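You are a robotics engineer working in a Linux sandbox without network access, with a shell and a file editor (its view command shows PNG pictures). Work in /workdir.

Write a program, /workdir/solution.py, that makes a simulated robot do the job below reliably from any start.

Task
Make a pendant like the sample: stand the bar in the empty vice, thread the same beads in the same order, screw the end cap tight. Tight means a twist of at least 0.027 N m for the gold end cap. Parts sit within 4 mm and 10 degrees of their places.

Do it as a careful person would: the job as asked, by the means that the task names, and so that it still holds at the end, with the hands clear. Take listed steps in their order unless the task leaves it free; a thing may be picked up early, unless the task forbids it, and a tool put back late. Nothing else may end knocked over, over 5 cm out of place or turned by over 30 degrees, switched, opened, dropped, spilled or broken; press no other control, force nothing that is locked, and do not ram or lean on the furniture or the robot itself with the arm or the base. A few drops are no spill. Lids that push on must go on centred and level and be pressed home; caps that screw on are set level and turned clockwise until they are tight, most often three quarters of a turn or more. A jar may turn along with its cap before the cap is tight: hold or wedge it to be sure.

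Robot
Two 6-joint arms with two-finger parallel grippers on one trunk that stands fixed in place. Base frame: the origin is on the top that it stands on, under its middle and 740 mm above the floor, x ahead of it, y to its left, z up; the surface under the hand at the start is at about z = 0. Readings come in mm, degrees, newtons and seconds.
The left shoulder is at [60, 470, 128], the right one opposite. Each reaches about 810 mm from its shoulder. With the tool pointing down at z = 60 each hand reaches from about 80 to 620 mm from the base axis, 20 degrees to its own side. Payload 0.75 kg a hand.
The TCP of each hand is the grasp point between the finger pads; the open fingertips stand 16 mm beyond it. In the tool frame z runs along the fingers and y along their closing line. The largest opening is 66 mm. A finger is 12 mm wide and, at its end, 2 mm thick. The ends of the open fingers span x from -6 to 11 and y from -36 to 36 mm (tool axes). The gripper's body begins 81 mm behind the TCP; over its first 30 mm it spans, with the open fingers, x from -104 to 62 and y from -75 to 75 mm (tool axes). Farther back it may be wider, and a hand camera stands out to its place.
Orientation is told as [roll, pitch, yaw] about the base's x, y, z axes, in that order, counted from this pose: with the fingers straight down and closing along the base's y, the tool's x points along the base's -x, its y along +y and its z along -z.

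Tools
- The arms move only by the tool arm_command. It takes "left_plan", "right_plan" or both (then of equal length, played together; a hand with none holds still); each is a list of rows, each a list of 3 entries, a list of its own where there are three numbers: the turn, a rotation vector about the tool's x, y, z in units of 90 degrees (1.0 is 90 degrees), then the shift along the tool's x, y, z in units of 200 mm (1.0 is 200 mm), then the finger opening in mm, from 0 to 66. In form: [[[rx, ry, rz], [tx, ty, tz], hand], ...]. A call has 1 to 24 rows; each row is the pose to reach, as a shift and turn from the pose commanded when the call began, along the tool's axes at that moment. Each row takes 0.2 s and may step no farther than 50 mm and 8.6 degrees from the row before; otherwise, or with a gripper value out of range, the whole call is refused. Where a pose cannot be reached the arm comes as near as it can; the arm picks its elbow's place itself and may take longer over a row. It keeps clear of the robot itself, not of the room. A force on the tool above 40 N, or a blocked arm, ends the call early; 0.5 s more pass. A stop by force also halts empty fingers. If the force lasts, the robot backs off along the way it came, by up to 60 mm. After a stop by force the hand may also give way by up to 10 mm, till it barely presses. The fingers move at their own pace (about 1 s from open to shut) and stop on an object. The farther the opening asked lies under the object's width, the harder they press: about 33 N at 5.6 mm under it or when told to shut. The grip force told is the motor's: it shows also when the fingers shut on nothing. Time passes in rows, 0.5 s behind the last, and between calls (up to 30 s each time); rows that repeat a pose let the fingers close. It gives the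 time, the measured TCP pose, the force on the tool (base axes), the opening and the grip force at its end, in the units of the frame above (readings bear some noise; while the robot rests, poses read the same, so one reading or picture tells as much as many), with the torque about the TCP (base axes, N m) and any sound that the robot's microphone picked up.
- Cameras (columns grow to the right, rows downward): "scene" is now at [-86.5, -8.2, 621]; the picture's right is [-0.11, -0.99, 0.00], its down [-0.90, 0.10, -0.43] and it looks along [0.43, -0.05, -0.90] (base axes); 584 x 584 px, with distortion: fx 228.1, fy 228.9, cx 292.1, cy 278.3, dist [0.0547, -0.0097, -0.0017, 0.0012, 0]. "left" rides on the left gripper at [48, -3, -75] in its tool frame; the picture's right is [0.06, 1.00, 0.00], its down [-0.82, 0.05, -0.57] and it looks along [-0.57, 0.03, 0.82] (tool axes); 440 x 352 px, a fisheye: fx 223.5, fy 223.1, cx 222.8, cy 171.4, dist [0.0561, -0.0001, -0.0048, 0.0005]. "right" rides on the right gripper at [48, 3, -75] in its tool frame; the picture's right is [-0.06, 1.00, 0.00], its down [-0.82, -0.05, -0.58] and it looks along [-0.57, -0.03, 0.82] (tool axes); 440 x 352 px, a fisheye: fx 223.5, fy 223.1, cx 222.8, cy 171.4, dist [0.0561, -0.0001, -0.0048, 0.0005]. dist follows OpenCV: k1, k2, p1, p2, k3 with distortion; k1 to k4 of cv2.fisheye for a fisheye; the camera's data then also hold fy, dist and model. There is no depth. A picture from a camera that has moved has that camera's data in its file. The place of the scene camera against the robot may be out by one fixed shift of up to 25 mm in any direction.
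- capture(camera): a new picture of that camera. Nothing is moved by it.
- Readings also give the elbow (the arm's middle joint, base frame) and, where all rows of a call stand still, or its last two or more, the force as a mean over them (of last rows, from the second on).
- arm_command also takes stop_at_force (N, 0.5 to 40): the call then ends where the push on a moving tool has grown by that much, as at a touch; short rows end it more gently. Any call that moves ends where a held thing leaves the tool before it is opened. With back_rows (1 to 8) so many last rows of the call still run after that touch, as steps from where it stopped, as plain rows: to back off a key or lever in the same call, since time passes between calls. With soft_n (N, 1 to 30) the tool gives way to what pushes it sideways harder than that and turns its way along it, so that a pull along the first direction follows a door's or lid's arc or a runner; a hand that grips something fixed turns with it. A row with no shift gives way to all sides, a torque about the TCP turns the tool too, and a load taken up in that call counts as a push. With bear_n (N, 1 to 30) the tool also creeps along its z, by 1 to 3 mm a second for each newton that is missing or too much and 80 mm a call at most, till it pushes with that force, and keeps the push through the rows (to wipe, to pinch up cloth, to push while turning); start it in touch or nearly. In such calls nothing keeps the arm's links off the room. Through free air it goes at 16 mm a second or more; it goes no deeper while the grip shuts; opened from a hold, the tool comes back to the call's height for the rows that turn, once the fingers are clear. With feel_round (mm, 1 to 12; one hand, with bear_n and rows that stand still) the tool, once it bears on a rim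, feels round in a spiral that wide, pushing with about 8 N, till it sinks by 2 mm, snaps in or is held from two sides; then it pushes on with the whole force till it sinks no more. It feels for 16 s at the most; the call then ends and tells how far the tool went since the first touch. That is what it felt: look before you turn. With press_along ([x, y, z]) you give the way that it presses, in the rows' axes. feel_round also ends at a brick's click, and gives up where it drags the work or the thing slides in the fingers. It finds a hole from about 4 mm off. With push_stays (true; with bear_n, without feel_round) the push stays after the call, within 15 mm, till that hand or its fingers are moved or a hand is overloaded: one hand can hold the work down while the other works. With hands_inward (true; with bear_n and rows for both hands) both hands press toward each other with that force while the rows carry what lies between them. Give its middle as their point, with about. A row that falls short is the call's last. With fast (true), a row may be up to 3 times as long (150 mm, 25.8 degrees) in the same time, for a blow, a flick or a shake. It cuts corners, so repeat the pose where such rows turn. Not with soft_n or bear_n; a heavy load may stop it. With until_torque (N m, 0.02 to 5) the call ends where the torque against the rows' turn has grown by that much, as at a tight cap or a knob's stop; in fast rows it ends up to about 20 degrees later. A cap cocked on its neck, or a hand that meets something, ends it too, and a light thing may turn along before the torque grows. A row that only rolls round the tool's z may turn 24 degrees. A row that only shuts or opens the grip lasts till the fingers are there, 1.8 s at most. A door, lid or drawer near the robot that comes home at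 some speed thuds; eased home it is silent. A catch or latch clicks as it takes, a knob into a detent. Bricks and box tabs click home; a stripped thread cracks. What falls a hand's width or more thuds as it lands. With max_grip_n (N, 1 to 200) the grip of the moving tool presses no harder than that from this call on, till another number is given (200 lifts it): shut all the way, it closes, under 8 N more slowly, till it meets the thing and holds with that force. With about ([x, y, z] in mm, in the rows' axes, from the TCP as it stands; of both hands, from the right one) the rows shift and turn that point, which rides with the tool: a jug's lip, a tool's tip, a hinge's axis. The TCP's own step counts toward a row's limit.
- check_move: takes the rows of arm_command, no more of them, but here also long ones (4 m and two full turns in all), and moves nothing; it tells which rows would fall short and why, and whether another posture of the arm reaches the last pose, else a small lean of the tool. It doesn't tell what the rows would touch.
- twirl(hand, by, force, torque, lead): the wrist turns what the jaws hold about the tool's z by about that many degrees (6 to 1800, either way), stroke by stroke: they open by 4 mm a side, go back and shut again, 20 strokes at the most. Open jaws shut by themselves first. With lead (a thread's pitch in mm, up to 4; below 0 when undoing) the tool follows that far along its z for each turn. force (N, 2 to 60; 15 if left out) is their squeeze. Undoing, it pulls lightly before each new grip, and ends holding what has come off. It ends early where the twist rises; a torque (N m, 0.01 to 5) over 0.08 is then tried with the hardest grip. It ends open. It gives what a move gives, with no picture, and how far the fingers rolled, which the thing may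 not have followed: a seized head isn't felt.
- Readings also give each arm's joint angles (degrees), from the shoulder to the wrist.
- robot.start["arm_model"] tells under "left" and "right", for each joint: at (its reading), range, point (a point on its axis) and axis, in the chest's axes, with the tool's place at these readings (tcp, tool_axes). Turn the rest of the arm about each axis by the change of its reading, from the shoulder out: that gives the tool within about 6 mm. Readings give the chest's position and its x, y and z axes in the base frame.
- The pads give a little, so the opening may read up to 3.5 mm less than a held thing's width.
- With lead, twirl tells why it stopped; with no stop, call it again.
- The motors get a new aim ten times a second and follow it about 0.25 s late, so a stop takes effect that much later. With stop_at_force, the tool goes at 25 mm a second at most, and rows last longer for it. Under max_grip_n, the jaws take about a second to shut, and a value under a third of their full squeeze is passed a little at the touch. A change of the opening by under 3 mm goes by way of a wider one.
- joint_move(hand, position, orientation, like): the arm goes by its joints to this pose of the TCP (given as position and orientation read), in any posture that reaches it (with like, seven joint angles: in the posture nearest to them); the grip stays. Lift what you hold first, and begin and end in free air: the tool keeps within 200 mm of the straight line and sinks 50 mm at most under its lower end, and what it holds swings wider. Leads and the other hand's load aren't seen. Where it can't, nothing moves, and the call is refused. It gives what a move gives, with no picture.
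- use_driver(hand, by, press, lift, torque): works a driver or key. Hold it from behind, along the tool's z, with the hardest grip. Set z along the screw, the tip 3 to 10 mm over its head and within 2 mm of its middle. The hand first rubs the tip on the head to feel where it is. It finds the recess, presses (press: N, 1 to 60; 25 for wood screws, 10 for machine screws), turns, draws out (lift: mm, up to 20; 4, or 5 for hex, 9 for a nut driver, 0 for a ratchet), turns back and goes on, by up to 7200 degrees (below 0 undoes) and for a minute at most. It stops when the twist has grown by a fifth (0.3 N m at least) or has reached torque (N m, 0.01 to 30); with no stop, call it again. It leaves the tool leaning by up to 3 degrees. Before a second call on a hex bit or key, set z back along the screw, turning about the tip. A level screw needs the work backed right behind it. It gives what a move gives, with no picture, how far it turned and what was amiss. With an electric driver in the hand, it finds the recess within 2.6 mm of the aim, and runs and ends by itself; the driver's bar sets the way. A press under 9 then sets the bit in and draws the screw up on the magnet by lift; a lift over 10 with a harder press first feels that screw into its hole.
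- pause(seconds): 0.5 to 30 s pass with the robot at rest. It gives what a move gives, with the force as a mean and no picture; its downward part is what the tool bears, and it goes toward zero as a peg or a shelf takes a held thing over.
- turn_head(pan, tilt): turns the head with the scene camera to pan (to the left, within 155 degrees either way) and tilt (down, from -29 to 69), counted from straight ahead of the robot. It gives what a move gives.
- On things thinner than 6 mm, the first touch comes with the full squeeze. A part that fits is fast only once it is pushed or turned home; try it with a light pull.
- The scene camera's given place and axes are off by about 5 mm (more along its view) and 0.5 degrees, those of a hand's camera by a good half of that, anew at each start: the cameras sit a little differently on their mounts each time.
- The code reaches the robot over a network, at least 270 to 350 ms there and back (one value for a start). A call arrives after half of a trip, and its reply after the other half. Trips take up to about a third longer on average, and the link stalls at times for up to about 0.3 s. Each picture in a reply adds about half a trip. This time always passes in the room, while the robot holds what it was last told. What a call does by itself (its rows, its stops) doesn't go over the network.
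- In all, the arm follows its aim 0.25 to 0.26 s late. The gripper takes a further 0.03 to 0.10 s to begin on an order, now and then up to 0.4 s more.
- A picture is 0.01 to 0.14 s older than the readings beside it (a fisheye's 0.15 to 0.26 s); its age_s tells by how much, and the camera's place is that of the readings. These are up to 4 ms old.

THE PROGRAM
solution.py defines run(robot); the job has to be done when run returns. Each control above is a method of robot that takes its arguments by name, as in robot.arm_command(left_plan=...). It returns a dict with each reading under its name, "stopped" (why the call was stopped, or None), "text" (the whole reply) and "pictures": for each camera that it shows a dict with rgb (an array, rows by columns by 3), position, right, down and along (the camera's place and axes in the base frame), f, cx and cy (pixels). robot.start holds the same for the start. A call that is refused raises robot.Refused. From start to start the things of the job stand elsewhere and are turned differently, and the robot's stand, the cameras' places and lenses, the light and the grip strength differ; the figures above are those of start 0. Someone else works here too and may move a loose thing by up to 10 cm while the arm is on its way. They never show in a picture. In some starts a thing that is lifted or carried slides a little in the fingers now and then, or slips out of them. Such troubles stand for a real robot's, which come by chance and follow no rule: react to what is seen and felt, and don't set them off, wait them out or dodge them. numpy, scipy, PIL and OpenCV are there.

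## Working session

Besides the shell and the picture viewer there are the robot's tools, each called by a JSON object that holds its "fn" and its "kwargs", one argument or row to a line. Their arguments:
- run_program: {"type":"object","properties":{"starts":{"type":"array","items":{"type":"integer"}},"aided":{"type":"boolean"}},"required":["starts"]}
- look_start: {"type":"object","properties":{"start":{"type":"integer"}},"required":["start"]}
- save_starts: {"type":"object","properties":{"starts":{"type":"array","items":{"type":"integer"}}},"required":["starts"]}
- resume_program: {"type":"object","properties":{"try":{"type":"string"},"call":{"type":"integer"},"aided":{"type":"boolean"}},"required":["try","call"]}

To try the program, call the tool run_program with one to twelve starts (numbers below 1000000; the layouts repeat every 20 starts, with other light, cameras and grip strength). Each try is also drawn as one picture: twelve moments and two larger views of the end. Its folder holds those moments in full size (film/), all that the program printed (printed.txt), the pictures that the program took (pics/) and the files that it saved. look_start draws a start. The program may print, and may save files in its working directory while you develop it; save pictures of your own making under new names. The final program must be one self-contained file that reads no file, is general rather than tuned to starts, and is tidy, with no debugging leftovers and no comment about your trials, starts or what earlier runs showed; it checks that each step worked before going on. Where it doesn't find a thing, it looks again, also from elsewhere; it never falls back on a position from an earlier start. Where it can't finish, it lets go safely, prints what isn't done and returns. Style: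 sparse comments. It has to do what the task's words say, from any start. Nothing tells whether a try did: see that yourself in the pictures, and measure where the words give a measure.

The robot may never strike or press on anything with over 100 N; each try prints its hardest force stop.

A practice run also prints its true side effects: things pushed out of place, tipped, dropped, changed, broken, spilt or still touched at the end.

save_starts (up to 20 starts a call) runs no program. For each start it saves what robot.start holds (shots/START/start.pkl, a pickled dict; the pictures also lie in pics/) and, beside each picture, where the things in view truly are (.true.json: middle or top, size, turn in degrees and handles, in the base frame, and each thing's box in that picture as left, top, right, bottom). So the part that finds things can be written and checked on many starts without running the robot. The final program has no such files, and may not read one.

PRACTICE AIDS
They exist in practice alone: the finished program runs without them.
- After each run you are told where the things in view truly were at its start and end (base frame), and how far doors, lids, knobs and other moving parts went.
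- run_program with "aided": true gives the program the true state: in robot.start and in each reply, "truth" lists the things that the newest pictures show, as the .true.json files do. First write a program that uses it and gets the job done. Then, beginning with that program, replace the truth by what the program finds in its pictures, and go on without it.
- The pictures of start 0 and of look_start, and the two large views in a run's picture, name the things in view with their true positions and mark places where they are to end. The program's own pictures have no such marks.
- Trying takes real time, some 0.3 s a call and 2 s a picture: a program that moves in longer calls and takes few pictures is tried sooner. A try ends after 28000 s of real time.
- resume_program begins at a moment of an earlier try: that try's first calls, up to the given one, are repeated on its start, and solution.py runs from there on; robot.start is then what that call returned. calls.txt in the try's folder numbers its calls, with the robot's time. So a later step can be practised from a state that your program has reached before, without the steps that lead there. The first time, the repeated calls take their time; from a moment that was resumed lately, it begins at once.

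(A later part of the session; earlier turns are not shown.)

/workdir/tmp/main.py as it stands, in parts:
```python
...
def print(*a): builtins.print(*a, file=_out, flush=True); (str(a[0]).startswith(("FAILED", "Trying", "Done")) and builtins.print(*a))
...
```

```bash
cd /workdir; cat src/e_vice.py src/f_plan.py
```

```text
# ---------------------------------------------------------------- the vice and the bar

VICE_RADIUS, VICE_FOOT, VICE_TOP = 30.0, 6.0, 24.0
VICE_BLOCK, SLOT = np.array([36.0, 28.0]), np.array([17.0, 4.0])
HOLDER, HOLDER_TOP = np.array([36.3, 24.3]), 26.0
# The bar from its foot up: half the tab's width, the depth in a slot, the collar's top, the rod's tip.
TAB, SEAT, COLLAR, BAR = 8.0, 12.0, 18.0, 85.0
ROD_RADIUS, CHAMFER, EYE = 1.5, 0.7, 4.0


def brightness(view):
    return (view.rgb.astype(np.float32).mean(2) / 255) ** 1.5


def blueness(view):
    return (view.rgb[..., 2].astype(np.float32) / 255) ** 1.5


def fit_edges(views, model, x0, spread, reaches, image=brightness):
    """Fit parameters so that the edges of model(x, view) lie on steps in brightness.

    The model gives points, tangents, the sign of each step (0: either) and a weight (0: hidden).
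    Reaches are in mm. Returns the parameters and the share of the points that met an edge.
    """
    x0 = np.array(x0, float)
    x, share = x0.copy(), 0.0
    pictures = [cv2.GaussianBlur(image(view), (0, 0), 0.5) for view in views]
    for reach in reaches:
        sights, visible = [], 0
        for view, picture in zip(views, pictures):
            points, tangents, signs, weight = model(x, view)
            uv, normal = outline_of(view, points, tangents)
            pixels = max(1.5, reach * view.px_per_mm(points[0]))
            weight = weight * view.inside(uv, 3) * np.all(
                [sample(free_pixels(view), uv + k * normal) > 0.9 for k in (-2, 2)], axis=0)
            offset, strength = find_edges(picture, uv, normal, pixels, signs)
            use = (weight > 0) & (strength > 0.03)
            visible += (weight > 0).sum()
            sights.append((view, use, (uv + normal * offset[:, None])[use], normal[use], weight[use]))
        weights = np.concatenate([s[-1] for s in sights])
        if len(weights) < len(x) + 6:
            return x, 0.0

        def gaps(y):
            return np.concatenate([((view.project(model(y, view)[0][use]) - target) * normal).sum(1)
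                                   for view, use, target, normal, _ in sights])

        def misfit(y):
            d = gaps(y) / max(0.3, reach / 6)
            return np.r_[weights * d / (1 + d * d / 2) ** 0.45, 2 * (y - x0) / spread]

        x = least_squares(misfit, x, x_scale=np.minimum(spread, 1.0), max_nfev=10, ftol=1e-3).x
        share = (np.abs(gaps(x)) < 0.7).sum() / visible
    return x, share


def rectangle(size, z, counts):
    """Points and anticlockwise tangents on a level rectangle."""
    corners = np.array([[1, 1, 0], [-1, 1, 0], [-1, -1, 0], [1, -1, 0]]) * np.r_[size / 2, 0] + UP * z
    sides = [along_edges([(corners[k], corners[(k + 1) % 4])], counts[k % 2]) for k in range(4)]
    return [np.concatenate(part) for part in zip(*sides)]


def vice_axes(x):
    return from_rotvec([x[4], x[5], 0]) @ rot_z(x[3])


def vice_edges(x, view):
    """x: the slot's middle on the block's top, its heading, and the vice's tilt about x and y."""
    R = vice_axes(x)
    eye = R.T @ (view.pos - x[:3]) + UP * VICE_TOP
    t = np.radians(np.arange(0, 360, 9))
    out = np.c_[np.cos(t), np.sin(t), 0 * t]
    far = out @ eye < VICE_RADIUS
    rim = out * VICE_RADIUS + UP * VICE_FOOT * far[:, None]
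    past = rim + (eye - rim) * ((np.linspace(VICE_FOOT, VICE_TOP, 5)[:, None] - rim[:, 2]) / (eye - rim)[:, 2])[..., None]
    hidden = (np.abs(past[..., :2]) < VICE_BLOCK / 2 + 1.5).all(-1).any(0)
    top, slot = rectangle(VICE_BLOCK, VICE_TOP, (8, 7)), rectangle(SLOT, VICE_TOP, (7, 2))
    points, tangents = np.r_[rim, top[0], slot[0]], np.r_[np.cross(UP, out), top[1], slot[1]]
    signs = np.r_[np.full(len(rim), -1), np.zeros(len(top[0])), np.full(len(slot[0]), -1)]
    weight = np.r_[0.6 * ~hidden, np.ones(len(top[0]) + len(slot[0]))]
    return x[:3] + (points - UP * VICE_TOP) @ R.T, tangents @ R.T, signs, weight


def holder_edges(x, view):
    """x: the middle of the holder's top and its heading."""
    R = rot_z(x[3])
    eye = R.T @ (view.pos - x[:3])
    points, tangents = rectangle(HOLDER, 0.0, (9, 6))
    near = (np.cross(tangents, UP) * (eye - points)).sum(1) > 0
    points = points - UP * near[:, None] * (HOLDER_TOP - BOARD_Z)
    return x[:3] + points @ R.T, tangents @ R.T, np.full(len(points), -1), np.ones(len(points))


def nearest_views(views, point, count):
    """The views that show the point largest and unhidden."""
    def size(view):
        uv = view.project(point + 20 * np.array([[1, 0, 0], [-1, 0, 0], [0, 1, 0], [0, -1, 0]]))
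        return view.px_per_mm(point) * (view.inside(uv, 4) * sample(free_pixels(view), uv)).mean() ** 2
    return sorted(views, key=size, reverse=True)[:count]


def place_vice(views, board, middle):
    """Fit a vice near `middle`: flat on the board, flat on the table, or propped on the board's edge."""
    views = nearest_views(views, middle, 4)
    out = board.outward(middle)
    guesses = [(board.level(middle), 0.0)]
    if -6 < board.beyond(middle) < VICE_RADIUS + 4:
        slope = np.degrees(np.arctan2(BOARD_Z, VICE_RADIUS + max(board.beyond(middle), 0)))
        guesses.append((VICE_RADIUS * np.sin(np.radians(slope)), slope))
    fits = []
    for level, slope in guesses:
        tilt = slope * np.cross(UP, out)
        top = at_height(middle, level) + from_rotvec(tilt) @ UP * VICE_TOP
        spread = np.array([4, 4, 1, 20, 0.05, 0.05]) + (slope > 0) * np.array([0, 0, 1, 0, 3, 3])
        fits += [fit_edges(views, vice_edges, np.r_[top, yaw, tilt[:2]], spread, (7, 4, 2)) for yaw in range(0, 180, 30)]
    return max(fits, key=lambda fit: fit[1])


def place_sample(views, place):
    """The top of the sample's vice, found by the cap straight over it."""
    cap = at_height(place, BOARD_Z + VICE_TOP - SEAT + BAR)
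    return at_height(find_part(nearest_views(views, cap, 5), "gold", cap, 10)[0], BOARD_Z + VICE_TOP)


def centre_on_sample(view, place):
    """Turn a view's camera till the sample's cap shows where it should. False if the cap is not there."""
    cap = place + UP * (BAR - SEAT)
    seen, fit = find_part([view], "gold", cap, 9, heights=(-6, 0, 6))
    view.R = from_rotvec(np.degrees(np.cross(unit(seen - view.pos), unit(cap - view.pos)))) @ view.R
    return fit > 1 and top_colour([view], Part("gold", cap)) == "gold"


def rod_score(view, foot, tips, free):
    """How well the outline of the rod's free, chamfered end fits, for each place of its tip."""
    axis, sight = unit(tips - foot)[:, None], unit(tips - view.pos)[:, None]
    side = unit(np.cross(axis, sight))
    turn = np.radians(np.arange(10, 171, 20))[:, None]
    normal = np.cos(turn) * side + np.sin(turn) * np.cross(sight, side)
    rise = (normal * axis).sum(-1, keepdims=True)
    out = unit(normal - rise * axis)
    end = np.where(rise < 0.707, ROD_RADIUS * out - CHAMFER * axis, (ROD_RADIUS - CHAMFER) * out)
    down = np.linspace(1.2, min(free, 24), 10)[:, None] * axis
    points = tips[:, None] + np.concatenate([ROD_RADIUS * side - down, -ROD_RADIUS * side - down, end], axis=1)
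    tangents = np.concatenate([down, -down, np.cross(sight, normal)], axis=1)
    uv, outward = outline_of(view, points, tangents)
    return (rim_score(view, uv, outward) + 0.2 * edge_score(view, uv, outward)).mean(1)


def end_score(view, feet, ups):
    """How clearly the rod is there up to its tip and not beyond it."""
    there, beyond = (rod_score(view, feet, feet + ups * length, 6) for length in (BAR, BAR + 7))
    return there - beyond


def tab_score(view, feet, axes):
    """How well the face of the tab, a D with a hole, fits for each place of the bar's foot with its axes."""
    corners = np.array([[-TAB, 0, TAB], [-TAB, 0, 0], [0, 0, 0], [TAB, 0, 0], [TAB, 0, TAB]])
    points, tangents = along_edges([(corners[k], corners[k + 1]) for k in (0, 1, 2, 3)], 6)
    for radius, turns in ((TAB, np.r_[10:50:12, 134:180:12]), (EYE, np.arange(0, 360, 30))):
        out = np.array([rot_y(-turn)[:, 0] for turn in turns])
        points, tangents = np.r_[points, UP * TAB + radius * out], np.r_[tangents, np.cross(out, [0, 1, 0])]
    turned = axes.swapaxes(1, 2)
    return edge_score(view, *outline_of(view, feet[:, None] + (points + [0, ROD_RADIUS, 0]) @ turned, tangents @ turned)).mean(1)


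def share_followed(views, patch, shift):
    """What share of the hand's shift between two pictures the surface at `patch` has followed."""
    shares = np.linspace(-0.3, 1.5, 19)
    colours = []
    for view, sign in zip(views, (-0.5, 0.5)):
        uv = view.project(patch + sign * shares[:, None, None] * shift)
        seen = sample(free_pixels(view), uv) > 0.9
        colours.append(np.where(seen[..., None], sample(to_lab(view.rgb), uv), np.nan))
    return shares[np.nanmean(norm(colours[0] - colours[1]), axis=1).argmin()]


def stack_colours(view, collar):
    """For each colour, how much of it shows at each mm up a pendant from its collar."""
    heights = np.arange(0.5, BAR - COLLAR + 12)
    votes = np.zeros((len(heights), len(SIDE_HUES)))
    front = unit(at_height(view.pos - collar, 0))
    for turn in (-20, 0, 20):
        uv = view.project(collar + heights[:, None] * UP + 6.3 * rot_z(turn) @ front)
        seen = view.inside(uv, 2) & (sample(free_pixels(view), uv) > 0.9)
        votes[np.arange(len(uv)), side_colours(sample(view.rgb.astype(np.float32), uv) / view.arm.white)] += seen
    return dict(zip(SIDE_HUES, votes.T))


def read_order(colours):
    """The beads, from the collar up, that best explain the colours below the cap."""
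    best = {0: (0.0, [])}
    for top in range(1, int(BAR - COLLAR) - 2):
        options = []
        for kind in colours:
            low = top - int(shape_of(kind)[1])
            if kind != "gold" and low in best:
                options.append((best[low][0] + colours[kind][low:top].sum(), best[low][1] + [kind]))
        if options:
            best[top] = max(options)
    return max((score + colours["gold"][top:top + int(CAP[1])].sum(), order) for top, (score, order) in best.items())[1]


# ---------------------------------------------------------------- room for the hand

SAFE_Z = 140.0
HAND_BOXES = np.array([[[-32, -77, -200], [32, 77, -79]], [[28, -22, -130], [68, 22, -62]],
                       [[-106, -27, -200], [-30, 27, -79]]], float)
TIP_CORNERS = np.array([[-1.1, 0, TIP_Z], [8.6, 0, TIP_Z]])
YAWS = np.arange(-180, 180, 15)


def pose_with(local, point, R):
    """The tool's pose that brings its point `local` to `point`."""
    return np.asarray(point, float) - R @ local, R


def raised(pose, height):
    return pose[0] + UP * height, pose[1]


def over(pose, z):
    """The pose, raised if need be till the fingertips are no lower than z."""
    return raised(pose, max(0.0, z - (pose[0] + TIP_CORNERS @ pose[1].T)[:, 2].min()))


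def beyond_pads(local):
    """Roughly how far points in the tool frame lie outside the fingers, seen along their closing line."""
    x, back = local[..., 0], TIP_Z - local[..., 2]
    return np.max([-back, 0.98 * (x - 8.6 - 0.21 * back), 0.92 * (-1.1 - 0.42 * back - x), back - 100, np.abs(x) - 32], axis=0)


def hand_gap(pose, opening, points):
    """Roughly how far the nearest of the points is from the hand, or the hand's body from the table."""
    p, R = pose
    local = (points - p) @ R
    back, out = TIP_Z - local[:, 2], np.abs(local[:, 1]) - opening / 2
    gaps = [np.max([beyond_pads(local), -out - opening / 2, 0.9 * (out - 2 - 0.49 * back), out - 30], axis=0).min()]
    for low, high in HAND_BOXES:
        gaps.append(np.maximum(low - local, local - high).max(1).min())
        gaps.append(p[2] + np.minimum(low * R[2], high * R[2]).sum() - BOARD_Z)
    return min(gaps)


def column(point, radius, low, high):
    t = np.linspace(0, 2 * np.pi, int(6 + 1.2 * radius), endpoint=False)
    rim = np.c_[np.cos(t), np.sin(t), 0 * t] * radius
    return np.concatenate([at_height(point, z) + rim for z in np.arange(high, low - 0.1, -10.0)])


TRUNK = np.r_[column(0 * UP, 55, 0, 70), column(0 * UP, 38, 80, 400),
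              *(column((60, y), *size) for y in (470, -470) for size in ((104, 8, 8), (57, 20, 170)))]


def obstacles(site, *left_out):
    """Points on all that stands about; left_out may name "vice", "bar", "holder" and parts."""
    things = [TRUNK, column(site.sample, 40, 20, 40), column(site.sample, 9, 46, 116)]
    if "holder" not in left_out:
        things.append(site.holder[:3] + rectangle(HOLDER + 2, 0.0, (9, 6))[0] @ rot_z(site.holder[3]).T)
    if "vice" not in left_out:
        top = site.vice[2] + 6 * site.vice_tilted()
        things += [column(site.vice, VICE_RADIUS, top - 18, top - 18), column(site.vice, 23, top, top)]
    if "bar" not in left_out:
        slot = site.vice if site.bar_in_vice else site.holder
        things.append(column(slot, 9 if site.bar_in_vice else 4, slot[2], slot[2] + BAR - 5))
    for part in site.parts:
        if part not in left_out:
            things.append(column(part.middle, 7, part.middle[2] + 5, part.middle[2] + 6))
    return np.concatenate(things)


def awkwardness(arm, poses, opening, points, room=10.0):
    """A cost for working in these poses: infinite out of reach, high where the hand comes near things."""
    if not all(arm.can_reach(*pose) for pose in poses):
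        return np.inf
    gap = min(hand_gap(pose, opening, points) for pose in poses)
    joints = np.array([arm.inverse(*pose) for pose in poses])
    return (max(0.0, room - gap) ** 2 + 200 * max(0.0, 1 - gap) + np.abs(joints[:, 5]).max() ** 2 / 2000
            + max(0.0, 35 - joints[:, 2].min()) / 2)


def cheapest(options, what):
    """The choice of the (cost, choice) pair that costs least."""
    cost, choice = min(options, key=lambda option: option[0], default=(np.inf, None))
    if cost > 2000:
        raise Trouble("there is no way to " + what)
    return choice


def route(arm, pose, opening, points, hanging):
    """True poses from where the hand is to `pose`: straight if that is short and clear, else over everything."""
    start = arm.pose
    ends = [p + R @ TIPS for p, R in (start, pose)]
    direct = arm.line(*pose, 8)
    if norm((ends[1] - ends[0])[:2]) < 60 and not hanging:
        gaps = [hand_gap(step, opening, points) for step in [start] + direct]
        if min(gaps) > min(6.0, gaps[0] - 1, gaps[-1] - 1):
            return direct
    above = [raised(end, max(0.0, SAFE_Z + hanging - tips[2])) for end, tips in zip((start, pose), ends)]
    across = arm.line(*above[1], 25, start=above[0])
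    gaps = [hand_gap(step, opening, TRUNK) for step in [above[0]] + across]
    if min(gaps) < min(15.0, gaps[0] - 2, gaps[-1] - 2):
        out = [(p + unit(at_height(p, 0)) * max(0.0, 200 - norm(p[:2])), R) for p, R in above]
        across = arm.line(*out[0], 25, start=above[0]) + arm.line(*out[1], 25, start=out[0]) + arm.line(
            *above[1], 25, start=out[1])
    return arm.line(*above[0], 14) + across + arm.line(*pose, 12, start=above[1])
```

```bash
cd /workdir; sed -n 1,480p src/g_job.py
```

```text
# ---------------------------------------------------------------- the job

PART_OPENING, BAR_OPENING = 28.0, 20.0
# How far above its foot the pads pinch the bar.
PIN, PINCH = 32.0, np.array([3.0, 0.0, 9.0])
# The tab goes in by one corner first: how far along the slot, at what tilt, and the places tried across it.
HOOK, HOOK_TILT = 4.5, 16.0
ACROSS = (0, 0.6, -0.6, 0, 1.2, -1.2, 0.3, -0.3, 1.8, -1.8, 0.9, -0.9, 2.4, -2.4, 0, 1.5, -1.5, 3, -3, 0.6, -0.6)
# Where the rod's tip is in the tool frame for the pictures that find it.
ROD_SIGHTS = np.array([[30.0, 22, -10], [26, 0, -2], [30, -22, -10]])
# The twist that counts as tight (N m), the length of the cap's thread, and the steps in which its end is sought.
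TIGHT, THREAD = 0.027, 1440.0
STRIDE, CREEP = 8.0, 0.5
CAP_GRIP, FULL_GRIP = 25.0, 200.0


def stack_top(stack):
    """Height of the threaded beads' top over the bar's foot."""
    return COLLAR + sum(shape_of(kind)[1] for kind in stack)


class Knack:
    """A belief about the offset from what is seen at which a hole really meets the rod."""

    OFFSETS = grid(2.8, 0.2)[:, :2].reshape(29, 29, 2)

    def __init__(self):
        self.belief = np.exp(-norm(self.OFFSETS) ** 2 / 0.8)

    def loosen(self):
        self.belief = ndimage.gaussian_filter(self.belief / self.belief.sum(), (2.5, 1.5)) + 2e-5

    def best(self):
        chances = ndimage.gaussian_filter(self.belief, 2.5) * (norm(self.OFFSETS) < 2.7)
        return self.OFFSETS.reshape(-1, 2)[chances.argmax()]

    def learn(self, offset, went_in):
        chance = 0.02 + 0.7 * np.exp(-(norm(self.OFFSETS - offset) / 1.1) ** 3)
        self.belief *= chance if went_in else 1 - chance


class Grasp:
    """A way to take a part: the tool's yaw and lean, how far the pads are set forward of its middle, their opening."""

    def __init__(self, arm, part, yaw, lean, shift, opening):
        self.arm, self.part, self.yaw, self.lean, self.shift, self.opening = arm, part, yaw, lean, shift, opening

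    def pose(self):
        """The tool's pose, the fingertips just clear of what the part rests on."""
        part = self.part
        local = np.array([0.5 if part.kind == "gold" and part.stands() else 2.5, 0, TIP_Z - shape_of(part.kind)[1] / 2 + 2])
        pose = pose_with(local, part.middle + self.shift * flat_dir(self.yaw), tool_axes(self.yaw, self.lean))
        return over(pose, part.middle[2] - resting_height(part.kind, part.axis) + 2)

    def bite(self):
        """How deep the part's middle lies within the outline of the pads."""
        p, R = self.pose()
        return -beyond_pads((self.part.middle - p) @ R)

    def axes(self):
        """The part's axes, z being what is to point up when it is set down."""
        ahead = flat_dir(self.yaw)
        rights_it = abs(self.part.axis @ ahead) > 0.5 and abs(self.lean) > 20
        top = -np.sign(self.lean) * ahead if rights_it else UP
        return np.c_[np.cross(np.cross(UP, ahead), top), np.cross(UP, ahead), top]

    def fit_to_thread(self):
        return self.part.stands() and not self.lean and not self.shift

    def resembles(self, other):
        turned = max(abs(wrap(self.yaw - other.yaw)), abs(self.lean - other.lean))
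        return norm(self.part.middle - other.part.middle) < 10 and turned < 25


class Load:
    """What a hand holds: a point of it and its axes, in the tool frame."""

    def __init__(self, arm, kind, point, axes, tool):
        p, R = tool
        self.arm, self.kind, self.point, self.axes = arm, kind, R.T @ (point - p), R.T @ axes
        self.point[1] = 0

    def pose(self, point, axes, local=np.zeros(3)):
        """The tool's pose that brings the point `local` of the load to `point`, its axes to `axes`."""
        return pose_with(self.point + self.axes @ local, point, axes @ self.axes.T)

    def where(self, local=np.zeros(3)):
        return self.arm.point(self.point + self.axes @ local)

    def held(self):
        return (0.7 < self.arm.width < 5) if self.kind == "bar" else (5 < self.arm.width < 2 * shape_of(self.kind)[0] + 2)

    def check(self):
        if not self.held():
            raise Mishap(f"the {self.kind} part is not in the fingers")


class Bar(Load):
    """The bar in the hand, on its way into a vice. Its point is its foot; the tab faces the camera.

    Places are those of the tab's leading corner: along the slot, across it towards the camera, and the depth.
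    """

    def __init__(self, arm, site, tool):
        axes = rot_z(site.holder[3])
        axes = axes if axes[:, 1] @ tool[1][:, 0] > 0 else axes @ rot_z(180)
        super().__init__(arm, "bar", site.holder[:3] - UP * SEAT, axes, tool)
        self.site, self.turn, self.lead = site, 0, 1

    @property
    def slot(self):
        return rot_z(self.site.vice[3] + self.turn)

    @property
    def corner(self):
        return self.point + self.axes[:, 0] * self.lead * TAB

    def target(self, along, across, depth):
        return self.site.vice[:3] + self.slot @ [self.lead * along, across, -depth]

    def reached(self):
        return (self.arm.point(self.corner) - self.site.vice[:3]) @ self.slot * [self.lead, 1, -1]

    def hooked(self, along, across, depth, tilt=HOOK_TILT):
        return pose_with(self.corner, self.target(along, across, depth), self.slot @ rot_y(self.lead * tilt) @ self.axes.T)

    def choose_way(self, points):
        """Choose the side from which to face the slot, and the leading corner. Returns the cost."""
        options = []
        for self.turn in (0, 180):
            for self.lead in (1, -1):
                poses = self.hooked(HOOK, -8, -14), self.hooked(TAB, 0, SEAT, -3)
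                options.append((awkwardness(self.arm, poses, BAR_OPENING, points), self.turn, self.lead))
        cost, self.turn, self.lead = min(options)
        return cost

    def see(self, views):
        """Follow the bar's shift, swivel and twist between the pads. How far it sticks out is left to the touch."""
        def improve(shifts, swivels, twists):
            feet = self.point + shifts
            axes = (Rotation.from_euler("y", swivels[:, None], degrees=True).as_matrix() @ self.axes
                    @ Rotation.from_euler("z", twists[:, None], degrees=True).as_matrix())
            ups = axes[..., 2]
            pinch = feet[:, 0] + ups[:, 0] * (PINCH[2] - feet[:, 2]) / ups[:, 2] - PINCH[0]
            fit = -0.02 * ((pinch / 3.5) ** 4 + feet[:, 1] ** 2 + (swivels / 12) ** 2 + (twists / 10) ** 2)
            for view in views:
                p, R = view.tool
                fit += tab_score(view, p + feet @ R.T, R @ axes) / len(views)
                if not twists.any():
                    fit += end_score(view, p + feet @ R.T, ups @ R.T) / len(views)
            self.point, self.axes = feet[fit.argmax()], axes[fit.argmax()]
            return fit.max()

        level = np.array([np.cross(self.axes[:, 2], [0, 1, 0]), [0, 1, 0]])
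        for reach, step in ((12, 0.45), (1.5, 0.15)):
            moves = grid((reach, 0.8), step, np.linspace(-1, 1, 17) * (5 + 2 * reach))
            fit = improve(moves[:, :2] @ level, np.degrees(moves[:, 0] / PIN), moves[:, 2])
            moves = grid((0, 2 * reach), 0.5)
            improve(0 * moves, moves[:, 1], moves[:, 2])
        return fit

    def settle(self):
        """The corner rests on the vice: shift the bar along the line of sight till that is so."""
        sight = unit((self.point - self.arm.cam_pos) * [1, 0, 1])
        self.point = self.point + sight * self.reached()[2] / (self.arm.pose[1][2] @ sight)

    def slide(self, view):
        """How far the rod's end shows the bar to have slid up between the pads."""
        p, R = view.tool
        moves = grid((4, 0.8), (2, 0.4), np.arange(-4, 14, 0.5))
        fit = end_score(view, p + (self.point + moves @ self.axes[:, [1, 0, 2]].T) @ R.T, R @ self.axes[:, 2])
        return moves[(fit + 0.4 * np.exp(-moves[:, 2] ** 2 / 8)).argmax(), 2]

    def peck(self, across, deepest):
        """Set the corner down lightly. Returns its depth."""
        arm, target = self.arm, self.target(HOOK, across, 0)
        arm.move(*self.hooked(HOOK, across, -8), step=3)
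        arm.steer(target, self.corner, 0.3)
        arm.swing(self.corner, target[2] + 3.5)
        arm.steer(target, self.corner, 0.3)
        arm.touch(self.corner, target[2], target[2] - deepest)
        return self.reached()[2]

    def lift(self):
        depth = self.reached()[2]
        if depth > 5:
            self.arm.move(*raised(self.arm.pose, depth - 2), step=2)
        for height in (8, 11, 14):
            if self.reached()[2] > -5:
                self.arm.swing(self.corner, self.site.vice[2] + height)

    def push_home(self):
        """Slide the hooked corner to the slot's end, right the bar and push it down. True if it is seated."""
        def glide(start, end, steps):
            self.arm.follow([self.hooked(*place) for place in np.linspace(start, end, steps + 1)[1:]])

        along, across, depth = *self.reached()[:2], 5.0
        glide((along, across, depth, HOOK_TILT), (TAB + 1, across, depth, HOOK_TILT), 5)
        over = np.clip(self.reached()[0] - TAB, 0, 1.5) + 1
        place = np.array([TAB + over, across, depth, -1])
        glide((TAB + over - 0.5, across, depth, HOOK_TILT), place, 10)
        while place[2] < SEAT + 1 and place[2] - self.reached()[2] < 5.5:
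            glide(place, place + [0, 0, 2.8, 0], 2)
            place[2] += 2.8
        return self.reached()[2] - max(0, self.slide(self.arm.look())) > SEAT - 4


class Job:
    def __init__(self, robot):
        self.robot = robot
        self.arms = [Arm(robot, side) for side in ("left", "right")]
        self.site = Site(self.arms)
        self.busy = None
        self.order, self.stack, self.done = [], [], False
        self.stations = {}
        self.knacks = {arm: Knack() for arm in self.arms}
        self.lost_at, self.tried = [], []
        self.load = None
        self.in_doubt = False
        self.turned = 0.0

    # getting about

    def go(self, arm, pose, opening=None, beside=(), hanging=0.0, hold=2):
        """Take the hand to a pose, the other hand out of the way."""
        if self.busy not in (None, arm):
            self.park(self.busy)
        self.busy = arm
        wide = max(arm.width, opening or 0)
        arm.follow(route(arm, pose, wide, obstacles(self.site, *beside), hanging), opening, hold=hold)

    def park(self, arm):
        self.go(arm, mirrored(arm, *PARK), hold=0)
        arm.regain_aim()
        self.busy = None

    def release(self, opening):
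        self.load = None
        self.busy.grip(opening)

    def nearer_arm(self, point):
        return min(self.arms, key=lambda arm: norm(arm.shoulder - point[:3]))

    def look_at(self, arm, point, local, opening=None, yaws=YAWS, lean=0.0, beside=(), hanging=0.0):
        """A picture with `point` at the tool's point `local`; where there is no room, from higher up or another side."""
        points, options = obstacles(self.site, *beside), []
        for extra, turns, leans in ((0, yaws, [lean]), (100, YAWS, (-20, 0, 20))):
            for yaw, slant, height in product(turns, leans, (0, 20, 45, 80, 120)):
                pose = arm.within_reach(*raised(pose_with(local, point, tool_axes(yaw, slant)), height))
                options.append((awkwardness(arm, [pose], opening or arm.width, points, 12.0) + height / 2 + extra, pose))
            if min(cost for cost, _ in options) < 120:
                break
        self.go(arm, cheapest(options, "look there"), opening, beside, hanging)
        return arm.look()

    # the sample

    def read_sample(self):
        """The sample's beads from its vice up, once two views from different sides agree on them."""
        site, arm, orders = self.site, self.nearer_arm(self.site.sample), []
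        for _ in range(3):
            yaws = YAWS
            for _ in range(4):
                view = self.look_at(arm, site.sample + UP * 86, np.array([-42.0, 0, 8]), OPEN, yaws, lean=25)
                yaws = [yaw for yaw in yaws if abs(wrap(yaw - yaw_of(arm.pose[1]))) > 40]
                if centre_on_sample(view, site.sample):
                    orders.append(read_order(stack_colours(view, site.sample + UP * (COLLAR - SEAT))))
                    if orders[-1] in orders[:-1]:
                        return orders[-1]
            views = self.look_about(arm, site.sample)
            site.sample = place_sample(views, find_sample(*mosaic(views)))
        raise Trouble("the sample is not to be found")

    # the vice

    def see_vice(self, arm, hanging=0.0, yaws=YAWS):
        """Bring the vice's place up to date from above it."""
        site = self.site
        for _ in range(3):
            height = BAR + 20 if site.bar_in_vice else 70 + hanging
            view = self.look_at(arm, site.vice[:3], np.array([30.0, 0, height]), yaws=yaws, hanging=hanging)
            if self.refit_vice([view], (5, 2.5, 1.2)):
                return view
            self.seek_vice()
        raise Trouble("the vice is not to be found")

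    def refit_vice(self, views, reaches):
        tilt = 2.0 if self.site.vice_tilted() else 0.05
        vice, share = fit_edges(views, vice_edges, self.site.vice, np.array([5, 5, 0.3, 5, tilt, tilt]), reaches)
        if share > 0.5:
            self.site.vice = vice
        return share > 0.5

    def seek_vice(self):
        site = self.site
        views = self.look_about(self.busy, site.vice[:3])
        site.vice = place_vice(views, site.board, find_vice(*mosaic(views), site.sample))[0]

    def look_about(self, arm, point):
        """Pictures from high above of all within a hand's length of the point."""
        views = []
        for turn in (0, 120, 240, 60):
            target = at_height(point + 45 * flat_dir(turn), BOARD_Z)
            yaws = heading(point - arm.shoulder) + np.array([0, 45, -45, 90, -90]) + 30 * (turn - 120) / 120
            views.append(self.look_at(arm, target, np.array([30.0, 0, 190]), yaws=yaws))
        return views

    def flat_place(self, foot):
        """A place close by where the vice can stand flat on the table, with room about it."""
        site = self.site
        places = at_height(foot, 0) + grid(44, 3)
        shift = norm((places - foot)[:, :2])
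        points = obstacles(site, "vice", "bar")[::3]
        room, headroom = (norm(places[:, None, :2] - p[:, :2]).min(1) for p in (points, points[points[:, 2] > 130]))
        free = (site.board.beyond(places) > VICE_RADIUS + 5) & (room > VICE_RADIUS + 2) & (shift < 40)
        cost = shift + 1.5 * np.maximum(VICE_RADIUS + 20 - room, 0) + 4 * np.maximum(110 - headroom, 0)
        return cheapest(zip(cost[free], places[free]), "stand the vice flat")

    def level_vice(self):
        """Lift a vice that is propped on the board's edge off it, so that it stands flat."""
        site, grip = self.site, TIPS + [3.5, 0, 0]
        arms = [arm for arm in self.arms if not (self.load and self.load.arm is arm)]
        for _ in range(4):
            arm = min(arms, key=lambda arm: norm(arm.shoulder - site.vice[:3]))
            self.see_vice(arm)
            if not site.vice_tilted():
                return
            axes, points, options = vice_axes(site.vice), obstacles(site, "vice", "bar"), []
            end = at_height(self.flat_place(site.vice[:3] - axes @ UP * VICE_TOP), VICE_TOP - 9)
            clear = 25 + BAR * site.bar_in_vice
            for turn, lean in product((0, 90, 180, 270), (0, 15, -15, 30, -30)):
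                opening = VICE_BLOCK[1 if turn % 180 == 0 else 0] + 18
                poses = [pose_with(grip, site.vice[:3] + axes @ UP * height, axes @ tool_axes(turn, lean)) for height in (clear, -9)]
                poses.append(pose_with(grip, end, tool_axes(site.vice[3] + turn, lean)))
                options.append((awkwardness(arm, poses, opening, points, 15.0) + abs(lean), (*poses, opening)))
            above, grasp, flat, opening = cheapest(options, "take hold of the vice")
            self.go(arm, above, opening)
            arm.move(*grasp, step=6)
            arm.grip(0, max_grip_n=FULL_GRIP)
            arm.move(*raised(grasp, 4), step=2)
            arm.move(at_height(flat[0], grasp[0][2] + 4), flat[1], step=3)
            arm.move(*flat, step=2)
            arm.grip(opening)
            site.vice = np.r_[at_height(arm.point(grip), VICE_TOP), site.vice[3], 0, 0]
            arm.move(*raised(arm.pose, clear), step=8)
        raise Trouble("the vice does not stand flat")

    # the bar

    def plan_bar(self):
        """The arm and the tool's axes with which to take the bar, so that it can also be set in the vice."""
        site, options = self.site, []
        points = obstacles(site, "bar", "holder", "vice")
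        for arm in self.arms:
            for lean in (0, 10, 20, 28, 35):
                for turn in (90, 270):
                    R = tool_axes(site.holder[3] + turn, lean)
                    poses = [self.bar_grasp(site.holder, R, height) for height in (0, 20)]
                    cost = awkwardness(arm, poses, BAR_OPENING, points)
                    if cost < np.inf:
                        cost += Bar(arm, site, poses[0]).choose_way(points)
                    options.append((cost + abs(lean - 10), (arm, R)))
        return cheapest(options, "bring the bar to the vice")

    @staticmethod
    def bar_grasp(slot, R, height=0.0):
        return pose_with(PINCH, slot[:3] + UP * (PIN - SEAT + height), R)

    def take_bar(self):
        site = self.site
        for _ in range(3):
            arm, R = self.plan_bar()
            self.go(arm, self.bar_grasp(site.holder, R, 80), BAR_OPENING)
            self.refit_holder(arm.look())
            arm.move(*self.bar_grasp(site.holder, R, 25), step=8, hold=2)
            self.refit_holder(arm.look())
            grasp = self.bar_grasp(site.holder, R)
            arm.move(*grasp, step=5)
            arm.steer(at_height(grasp[0] + R @ TIPS, arm.point(TIPS)[2]), TIPS, 1.0)
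            arm.grip(0, max_grip_n=FULL_GRIP)
            bar = Bar(arm, site, arm.pose)
            if bar.held():
                self.load = bar
                arm.move(*raised(arm.pose, 24), step=3, hold=2)
                return bar
            arm.grip(BAR_OPENING)
            arm.move(*raised(grasp, 80), step=8)
            site.place_holder(self.look_about(arm, site.holder[:3]))
        raise Trouble("the bar is not in its holder")

    def refit_holder(self, view):
        holder, share = fit_edges([view], holder_edges, self.site.holder, np.array([5, 5, 0.3, 3]), (4, 2, 1.2), blueness)
        if share > 0.5:
            self.site.holder = holder

    def sight_slot(self, bar):
        """Bring the vice and the held bar up to date from just before the slot. False if the vice is gone."""
        views = []
        for across in (-25, -13):
            self.go(bar.arm, bar.hooked(HOOK, across, -14), beside=["vice"])
            views.append(bar.arm.look())
        bar.check()
        bar.see(views)
        return self.refit_vice(views, (4, 2, 1.2))

    def set_bar(self, bar):
        """Feel for the slot with a corner of the tab, and let go once the bar is down in it."""
        site, arm, tries = self.site, bar.arm, list(ACROSS)
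        found = felt = False
        for _ in range(len(ACROSS)):
            if not found:
                self.see_vice(arm, hanging=25)
                bar.check()
                cheapest([(bar.choose_way(obstacles(site, "bar", "vice")), None)], "set the bar in the vice")
                self.go(arm, bar.hooked(HOOK, -25, -20), hanging=25, hold=0)
            found = self.sight_slot(bar)
            if not found:
                felt = False
                continue
            depth = bar.peck(tries.pop(0), 3.0) if felt else bar.peck(-7.5, 8.0)
            if not felt or depth < 1.8:
                bar.settle()
                felt = True
            elif bar.push_home():
                self.release(BAR_OPENING)
                site.bar_in_vice = True
                arm.move(*raised(arm.pose, 80), step=8)
                return
            else:
                felt = False
            bar.lift()
        raise Trouble("the bar does not go into the vice")

    def plan_stations(self):
        """For each arm that can work at the rod, what that costs and the tool's axes for it."""
        points = obstacles(self.site, "bar", "vice")
        tip = self.rod_foot() + UP * BAR
        places = list(ROD_SIGHTS) + [TIPS + 14 * UP, TIPS - 62 * UP]
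        best = {arm: min((awkwardness(arm, [pose_with(local, tip, tool_axes(yaw)) for local in places],
                                      PART_OPENING, points, 20.0), yaw) for yaw in YAWS) for arm in self.arms}
        least = cheapest([(cost, cost) for cost, _ in best.values()], "work at the vice")
        self.stations = {arm: (cost - least, tool_axes(yaw)) for arm, (cost, yaw) in best.items() if cost < least + 50}

    def visit_vice(self, arm):
        """Look at the vice before working at it: it may have been moved."""
        was = self.site.vice
        self.see_vice(arm, yaws=[yaw_of(self.stations[arm][1])])
        if norm(self.site.vice[:3] - was[:3]) > 12:
            self.plan_stations()
        if self.site.vice_tilted() or arm not in self.stations:
            raise Mishap("the vice has been moved")

    def worker(self):
        return self.busy if self.busy in self.stations else min(self.stations, key=lambda arm: self.stations[arm][0])

    def rod_foot(self):
        return self.site.vice[:3] - UP * SEAT

    def rod_views(self, arm):
        """Pictures from close beside the rod's tip."""
        tip, R = self.rod_foot() + UP * BAR, self.stations[arm][1]
        above = pose_with(np.array([30.0, 0, TIP_Z + 14]), tip, R)
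        self.go(arm, above, beside=["bar"], hold=0)
        views = []
        for local in ROD_SIGHTS:
            arm.move(*pose_with(local, tip, R), step=9, hold=2)
            views.append(arm.look())
        arm.move(*above, step=9, hold=0)
        self.refit_vice(views, (3, 1.5, 1.2))
        return views

    def top_bead(self, views, stack):
        """The last bead of a stack as the pictures place it, and how well it fits there."""
        kind = stack[-1]
        height = stack_top(stack) - shape_of(kind)[1] / 2
        gaps = np.arange(-1, 6.0) if kind == "gold" else (0.0,)
        middle, fit = find_part(views, kind, self.rod_foot() + UP * height, 7 * height / BAR, heights=gaps)
        return Part(kind, middle), fit
```

```bash
cd /workdir; sed -n 481,910p src/g_job.py
```

```text
    def find_tip(self, views):
        """The rod's tip, and how well the rod's outline fits there."""
        foot, free = self.rod_foot(), BAR - stack_top(self.stack)
        expected, spread = foot + UP * BAR, 4.0
        if self.stack:
            along = self.top_bead(views, self.stack)[0].middle - foot
            expected, spread = foot + along * BAR / along[2], BAR / along[2]

        def score(tips):
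            return (np.mean([rod_score(view, foot, tips, free - 3) for view in views], axis=0)
                    - 0.1 * norm((tips - expected) / [spread, spread, 1.5]) ** 2)

        return climb(score, expected, 1.7 * spread + 0.4, 0.4, np.arange(-1.5, 1.6, 0.5))

    # small parts

    def plan_grasp(self, part):
        """How to take a part: if it can be, upright with an arm that reaches the rod.

        A lying part is taken from over its top end, so that leaning the other way stands it up;
        where there is no room for that, it is laid down elsewhere first.
        """
        points, options = obstacles(self.site, part), []
        if part.middle[2] < BOARD_Z:
            points = np.r_[points, self.site.board.top_near(part.middle)]
        if part.stands():
            ways = [(abs(lean), yaw, lean) for lean in (0, 12, -12, 24, -24) for yaw in YAWS]
        else:
            yaws = heading(part.axis) + YAWS
            ways = [(3 * (33 - abs(lean)) + abs(wrap(turn, 180)), yaw, lean) for lean in (37, 31, 25, -21, -27, -33)
                    for turn, yaw in zip(YAWS, yaws) if abs(wrap(turn, 180)) <= 30
                    and (part.kind != "gold" or part.axis @ flat_dir(yaw) * lean < 0)]
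            ways += [(70 + abs(lean) + abs(wrap(turn, 90)), yaw, lean) for lean in (0, 15, -15) for turn, yaw in zip(YAWS, yaws)]
        openings = PART_OPENING, 2 * shape_of(part.kind)[0] + 7
        for arm, (cost, yaw, lean), shift, opening in product(self.arms, ways, (0, 2.5, -2.5, 5, -5), openings):
            grasp = Grasp(arm, part, yaw, lean, shift, opening)
            cost += self.stations[arm][0] if arm in self.stations and grasp.fit_to_thread() else 70 + 4 * abs(shift)
            cost += 60 * sum(map(grasp.resembles, self.tried)) + 25 * (opening < PART_OPENING)
            cost += 60 * max(0.0, 2 - grasp.bite()) ** 2
            options.append((cost + awkwardness(arm, [grasp.pose()], opening, points), grasp))
        return cheapest(options, f"take the {part.kind} part")

    def examine(self, grasp):
        """Look at a part from close by and bring its place and its axis up to date. False if it is not there."""
        part = grasp.part
        views = [self.look_at(grasp.arm, part.middle, np.array(local), PART_OPENING, [grasp.yaw], grasp.lean, [part])
                 for local in ([40.0, 0, 55], [3.0, 0, 40])]
        levels = [level for level in (0.0, BOARD_Z) if self.site.board.beyond(part.middle) * (1 if level else -1) < 8]

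        def best_place(axis):
            guesses = [at_height(part.middle, level + resting_height(part.kind, axis)) for level in levels]
            return max((find_part(views, part.kind, guess, 7, axis, loose=True) for guess in guesses), key=lambda fit: fit[1])

        axes = [UP] + [flat_dir(turn) for turn in range(0, 360 if part.kind == "gold" else 180, 10)]
        middles, fits = zip(*map(best_place, axes))
        part.evidence += np.array(fits)
        best = part.evidence.argmax()
        part.axis = axes[best]
        part.middle, fit = find_part(views[1:], part.kind, middles[best], 2.5, part.axis, loose=True)
        return fit > 0.55 and top_colour(views, part) == part.kind

    def pick(self, grasp):
        arm, part, pose = grasp.arm, grasp.part, grasp.pose()
        self.go(arm, raised(pose, 16), grasp.opening, beside=[part], hold=0)
        arm.move(*pose, step=4)
        tips = pose[0] + pose[1] @ TIPS
        if arm.point(TIPS)[2] > tips[2] + 1.5:
            arm.swing(TIPS, tips[2])
        if arm.point(TIPS)[2] > tips[2] + 5:
            return False
        arm.steer(at_height(tips, arm.point(TIPS)[2]), TIPS, 0.9)
        arm.grip(0, max_grip_n=FULL_GRIP)
        self.load = Load(arm, part.kind, part.middle, grasp.axes(), arm.pose)
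        arm.move(*raised(arm.pose, 20), step=5)
        return self.load.held()

    def set_down(self, load):
        """Put a load down in a free place: a part standing, where it can be taken upright for threading."""
        site, arm = self.site, load.arm
        points, options = obstacles(site), []
        lean = np.clip(lean_of(load.axes.T), -31, 37)
        height = resting_height(load.kind, tool_axes(0, lean) @ load.axes[:, 2])
        if load.kind == "bar":
            lean, height = 45, ROD_RADIUS
        for spot in grid(180, 20) + [260, 0, 0]:
            floor = site.board.level(spot)
            spot[2] = floor + height - 0.7
            room = min(norm(points[:, :2] - spot[:2]).min(), abs(site.board.beyond(spot)) + 5, norm(spot[:2] - site.vice[:2]) - 30)
            if room > 20 and any(worker.can_reach(*pose_with(TIPS, spot, tool_axes(heading(spot - worker.shoulder))), 35)
                                 for worker in self.stations or self.arms):
                for turn in range(-135, 136, 45):
                    pose = over(pose_with(load.point, spot, tool_axes(heading(spot - arm.shoulder) + turn, lean)), floor)
                    options.append((awkwardness(arm, [pose], PART_OPENING, points) + max(0, 45 - room), (pose, floor)))
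        pose, floor = cheapest(options, f"set the {load.kind} part down")
        self.go(arm, raised(pose, 15), hold=0)
        load.check()
        arm.move(*pose, step=3)
        self.release(PART_OPENING)
        site.parts.insert(0, Part(load.kind, at_height(load.where(), floor + resting_height(load.kind, UP)), 100.0))
        arm.move(*raised(arm.pose, 20), step=5, hold=0)

    def seek_parts(self, kind):
        """Look for a part of this kind: about where one was last, then all over the table."""
        site = self.site
        for place in self.lost_at[::-1][:2] + [None]:
            if place is None:
                views = self.look_all_over()
            else:
                views = self.look_about(self.nearer_arm(place), place)
            for view in views:
                view.spots = small_things(view)
            for part in site.gather_spots(views):
                if part.strength > 6 * len(views) ** 0.7 + 10:
                    site.parts = [old for old in site.parts if norm(old.middle - part.middle) > 9] + [part]
            if any(part.kind == kind for part in site.parts):
                return
        raise Trouble(f"no {kind} part is to be found")

    def look_all_over(self):
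        views = []
        for arm in self.arms:
            for pose in SURVEY:
                self.go(arm, mirrored(arm, *pose), OPEN)
                views.append(arm.look())
        return views

    def fetch(self, kind):
        """Get a part of this kind, upright, into a hand that reaches the rod."""
        site = self.site
        for _ in range(10):
            if not any(part.kind == kind for part in site.parts):
                self.seek_parts(kind)
            part = next(part for part in site.parts if part.kind == kind)
            grasp, axis = self.plan_grasp(part), part.axis
            there = self.examine(grasp)
            as_planned = (axis @ part.axis if kind == "gold" else abs(axis @ part.axis)) > 0.92
            if there and not as_planned:
                continue
            site.parts.remove(part)
            self.tried.append(grasp)
            if not (there and self.pick(grasp)):
                self.release(PART_OPENING)
                self.lost_at.append(part.middle)
            elif grasp.arm in self.stations and grasp.fit_to_thread():
                return self.load
            else:
                self.set_down(self.load)
        raise Trouble(f"the {kind} part cannot be picked up")

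    def see_load(self, load, views):
        """Bring the held part's place in the fingers up to date, and see that it has not swivelled."""
        def fit(swivel):
            axis = rot_y(swivel) @ load.axes[:, 2]

            def score(points):
                return np.mean([part_score(view, load.kind, view.tool[0] + points @ view.tool[1].T, view.tool[1] @ axis,
                                           loose=True) for view in views], axis=0) - 0.1 * points[:, 1] ** 2

            point, sureness = climb(score, load.point * [1, 0, 1], 4, 0.4)
            return sureness - 0.25 * bool(swivel), swivel, point

        _, swivel, load.point = max(map(fit, (0, 15, -15, 30, -30)))
        if swivel:
            load.axes = rot_y(swivel) @ load.axes
            raise Mishap(f"the {load.kind} part sits askew in the fingers")

    def enter(self, load):
        """Get the rod's tip into the hole of the held part, by light pecks, looking anew before each."""
        arm = load.arm
        self.visit_vice(arm)
        R = self.stations[arm][1]
        axes, level = R @ load.axes, rot_z(yaw_of(R))
        foot = -UP * shape_of(load.kind)[1] / 2
        knack = self.knacks[arm]
        knack.loosen()
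        for _ in range(16):
            views = self.rod_views(arm)
            load.check()
            self.see_load(load, views)
            tip = self.find_tip(views)[0]
            hole, target = load.point + load.axes @ foot, tip + level[:, :2] @ knack.best()
            arm.move(*load.pose(target + UP * 14, axes, foot), step=7, hold=0)
            arm.move(*load.pose(target + UP * 7, axes, foot), step=3)
            arm.steer(target, hole, 0.35)
            arm.swing(hole, tip[2] + 3)
            arm.steer(target, hole, 0.35)
            arm.ease_down(hole, tip[2] + 1.5)
            offset = (level.T @ (arm.point(hole) - tip))[:2]
            arm.ease_down(hole, tip[2] - 4.5)
            went_in = self.cap_has_caught(load) if load.kind == "gold" else tip[2] - arm.point(hole)[2] > 4.5
            knack.learn(offset, went_in)
            if went_in:
                return axes
            arm.swing(hole, tip[2] + 10)
        raise Mishap(f"the {load.kind} part does not go onto the rod")

    def thread(self, kind):
        if not (self.in_doubt and self.is_threaded(kind)):
            self.in_doubt = True
            load = self.fetch(kind)
            arm, axes = load.arm, self.enter(load)
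            seat = self.rod_foot() + UP * (stack_top(self.stack) + shape_of(kind)[1] / 2)
            arm.move(*load.pose(seat + UP * 2, axes), step=4)
            if self.off_rod(load) > 4:
                raise Mishap(f"the {kind} bead is beside the rod")
            self.release(PART_OPENING)
            self.rise(arm)
            if not self.is_threaded(kind):
                raise Mishap(f"the {kind} bead is not on the rod")
        self.stack.append(kind)
        self.in_doubt = False

    def off_rod(self, load):
        """How far the held part is seen to be from the vice's axis."""
        views = [load.arm.look()]
        self.see_load(load, views)
        self.refit_vice(views, (3, 1.5, 1.2))
        return norm((load.where() - self.site.vice[:3])[:2])

    def rise(self, arm):
        """Straight up, till the fingertips are well over the rod."""
        arm.move(*raised(arm.pose, max(5.0, self.rod_foot()[2] + BAR + 22 - arm.point(TIPS)[2])), step=8)
        arm.regain_aim()

    def is_threaded(self, kind):
        arm = self.worker()
        self.visit_vice(arm)
        views = self.rod_views(arm)
        bead, fit = self.top_bead(views, self.stack + [kind])
        return fit > 0.35 and top_colour(views, bead) == kind

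    # the cap

    def cap_has_caught(self, load):
        """Lift the cap a little and sway it: if it has caught the thread, the beads go with it."""
        arm, pressed = load.arm, load.where()
        for height in (4.5, 6.5, 8.5):
            if load.where()[2] < pressed[2] + 2:
                arm.swing(load.point, pressed[2] + height)
        middle, (ahead, aside) = load.where(), rot_z(yaw_of(arm.pose[1])).T[:2]
        views, places = [], []
        for side in (-1, 1):
            arm.steer(middle + side * 2.5 * aside, load.point)
            views.append(arm.look())
            places.append(load.where())
        arm.steer(middle, load.point)
        turns = np.radians(np.arange(-80, 81, 10))[:, None]
        girth = DRUM[0] * (np.cos(turns) * ahead + np.sin(turns) * aside)
        patch = np.concatenate([middle + girth - UP * below for below in np.arange(20, 45.0)])
        if share_followed(views, patch, places[1] - places[0]) < 0.33:
            return False
        arm.swing(load.point, pressed[2])
        return True

    def roll_range(self, arm):
        """The least and greatest reading of the last joint between which the hand can turn freely here."""
        points, ends = obstacles(self.site, "bar", "vice"), []
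        for way in (-10, 10):
            q = arm.q.copy()
            while abs(q[5] + way) < ROLL_LIMIT - 10 and hand_gap(
                    arm.true_pose(q + np.eye(6)[5] * way), PART_OPENING, points) > 8:
                q[5] += way
            ends.append(q[5])
        return ends

    def vice_heading(self, view):
        """The heading of the vice, which a cap at the end of its thread takes along."""
        fits = [fit_edges([view], vice_edges, self.site.vice - np.eye(6)[3] * turn, np.array([3, 3, 0.3, 6, 0.05, 0.05]),
                          (3, 1.5, 1.2)) for turn in (0, 8, 16)]
        vice, share = max(fits, key=lambda fit: fit[1])
        if share < 0.4:
            raise Mishap("the vice is not under the cap")
        self.site.vice = vice
        return vice[3]

    def grip_cap(self, arm, roll):
        """Take a new hold of the cap, with the last joint at `roll`, and bring the pendant upright."""
        upright = self.rod_foot() + UP * (stack_top(self.stack) + CAP[1] / 2 + 1)
        local = np.array([1.0, 0, TIP_Z - CAP[1] / 2 + 2])
        self.release(PART_OPENING)
        arm.roll(roll - arm.q[5])
        arm.regain_aim()
        arm.move(*pose_with(local, upright, tool_axes(yaw_of(arm.pose[1]))), step=3)
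        arm.swing(local, upright[2])
        view = arm.look()
        cap, fit = find_cap(view, upright)
        if fit < 0.4:
            raise Mishap("the cap is not on the rod")
        self.vice_heading(view)
        ahead, upright = flat_dir(yaw_of(arm.pose[1])), at_height(self.site.vice, upright[2])
        arm.steer(upright + ahead * (ahead @ (cap - upright)), local)
        arm.grip(0, max_grip_n=CAP_GRIP)
        if arm.width < CAP[0]:
            raise Mishap("the fingers have missed the cap")
        arm.steer(upright, local * [0, 0, 1])

    def turn_cap(self, arm, high):
        """One stroke, in short strides near the thread's end. True if it stops because the vice comes along."""
        start = self.site.vice[3]
        while arm.q[5] < high - STRIDE:
            before = arm.q[5]
            arm.roll(np.clip(THREAD - 100 - self.turned, STRIDE, high - before))
            self.turned += arm.q[5] - before
            if start - self.vice_heading(arm.look()) > 5:
                return True
        return False

    def tighten(self, arm):
        """Press the vice down so that it resists more, creep on and let go. Returns the twist over that of the idle hand."""
        roll = arm.q[5]
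        arm.swing(TIPS, arm.point(TIPS)[2] - min(4, 8 * arm.give(TIPS)))
        twist = np.mean([arm.roll(CREEP) for _ in range(20)][4:])
        self.vice_heading(arm.look())
        self.release(PART_OPENING)
        arm.roll(roll - 4 - arm.q[5])
        return twist - np.mean([arm.roll(CREEP) for _ in range(28)][8:])

    def screw(self, arm):
        """Turn the cap till it is tight. Returns its twist."""
        low, high = self.roll_range(arm)
        while self.turned < 2 * THREAD:
            self.grip_cap(arm, low)
            came_along = self.turn_cap(arm, high - 10)
            if came_along or self.turned > THREAD + 60:
                twist = self.tighten(arm)
                if twist > (TIGHT if came_along else 2 * TIGHT):
                    return twist
        raise Trouble("the cap does not come tight")

    def close(self):
        if not (self.in_doubt and self.is_threaded("gold")):
            self.in_doubt, self.turned = True, 0.0
            self.enter(self.fetch("gold"))
        twist = self.screw(self.busy)
        self.rise(self.busy)
        if not self.is_threaded("gold"):
            raise Mishap("the cap is not on the rod")
        return twist

    # the whole job

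    def stand_bar(self):
        if not self.site.bar_in_vice:
            self.level_vice()
            self.set_bar(self.load or self.take_bar())
        self.plan_stations()
        for _ in range(3):
            if self.find_tip(self.rod_views(self.worker()))[1] > 0.27:
                return
            self.visit_vice(self.worker())
        raise Trouble("the bar does not stand in the vice")

    def get_clear(self):
        """Raise the hand; it is opened first unless it still has its load."""
        arm = self.busy
        if not (self.load and self.load.held()):
            self.lost_at.append(arm.point(TIPS))
            self.release(np.clip(arm.width + 14, PART_OPENING, OPEN))
        self.rise(arm)

    def recover(self):
        self.get_clear()
        if self.load and self.load.kind != "bar":
            self.set_down(self.load)
        if self.site.bar_in_vice and self.site.vice_tilted():
            self.level_vice()
            self.plan_stations()

    def persist(self, step, *arguments):
        """Do a step, and set about it anew after a mishap."""
        for attempt in range(8):
            try:
                if attempt:
                    self.recover()
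                return step(*arguments)
            except Mishap as mishap:
                print("Trying again:", mishap)
        raise Trouble("too much has gone wrong")

    def survey(self):
        for arm in self.arms:
            arm.regain_aim()
        for rise, turn in ((0, 0), (30, -25)):
            self.site.look_round([(place + UP * rise, yaw + turn, lean) for place, yaw, lean in SURVEY])
            if self.site.survey():
                self.busy = self.arms[1]
                return
        raise Trouble("too few beads are in sight")

    def run(self):
        self.survey()
        self.order = self.persist(self.read_sample)
        print("The sample, from the vice up:", ", ".join(self.order))
        self.persist(self.stand_bar)
        for kind in self.order:
            self.persist(self.thread, kind)
        twist = self.persist(self.close)
        print(f"Done: the cap took a twist of {twist:.3f} N m.")
        self.done = True
        self.park(self.busy)

    def give_up(self, reason):
        """Say what is left to do, put down what is held and take the hand away."""
        beads = " ".join(self.order[len(self.stack):]) if self.order else "all"
        left = ["stand the bar in the vice"] * (not self.site.bar_in_vice)
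        left += [f"thread the beads ({beads})"] * bool(beads) + ["screw the cap tight"] * (not self.done)
        print(f"Stopped: {reason}. Not done: {'; '.join(left) or 'park the hand'}.")
        try:
            if self.busy:
                self.get_clear()
                if self.load:
                    self.set_down(self.load)
                self.park(self.busy)
        except (Trouble, self.robot.Refused) as trouble:
            print(f"The hand is not parked: {trouble}.")


def run(robot):
    job = Job(robot)
    try:
        job.run()
    except (Trouble, robot.Refused) as trouble:
        job.give_up(trouble)
```

```bash
cd /workdir; cp tmp/main_hooks.py tmp/main.py; sh dev/mk.sh; cat dev/mk.sh; python -c "import solution; print('ok')"; cp -r src tmp/src_bak6
```

```text
#!/bin/bash
cd /workdir; cat src/*.py dev/exp.py tmp/main.py > solution.py
ok
```

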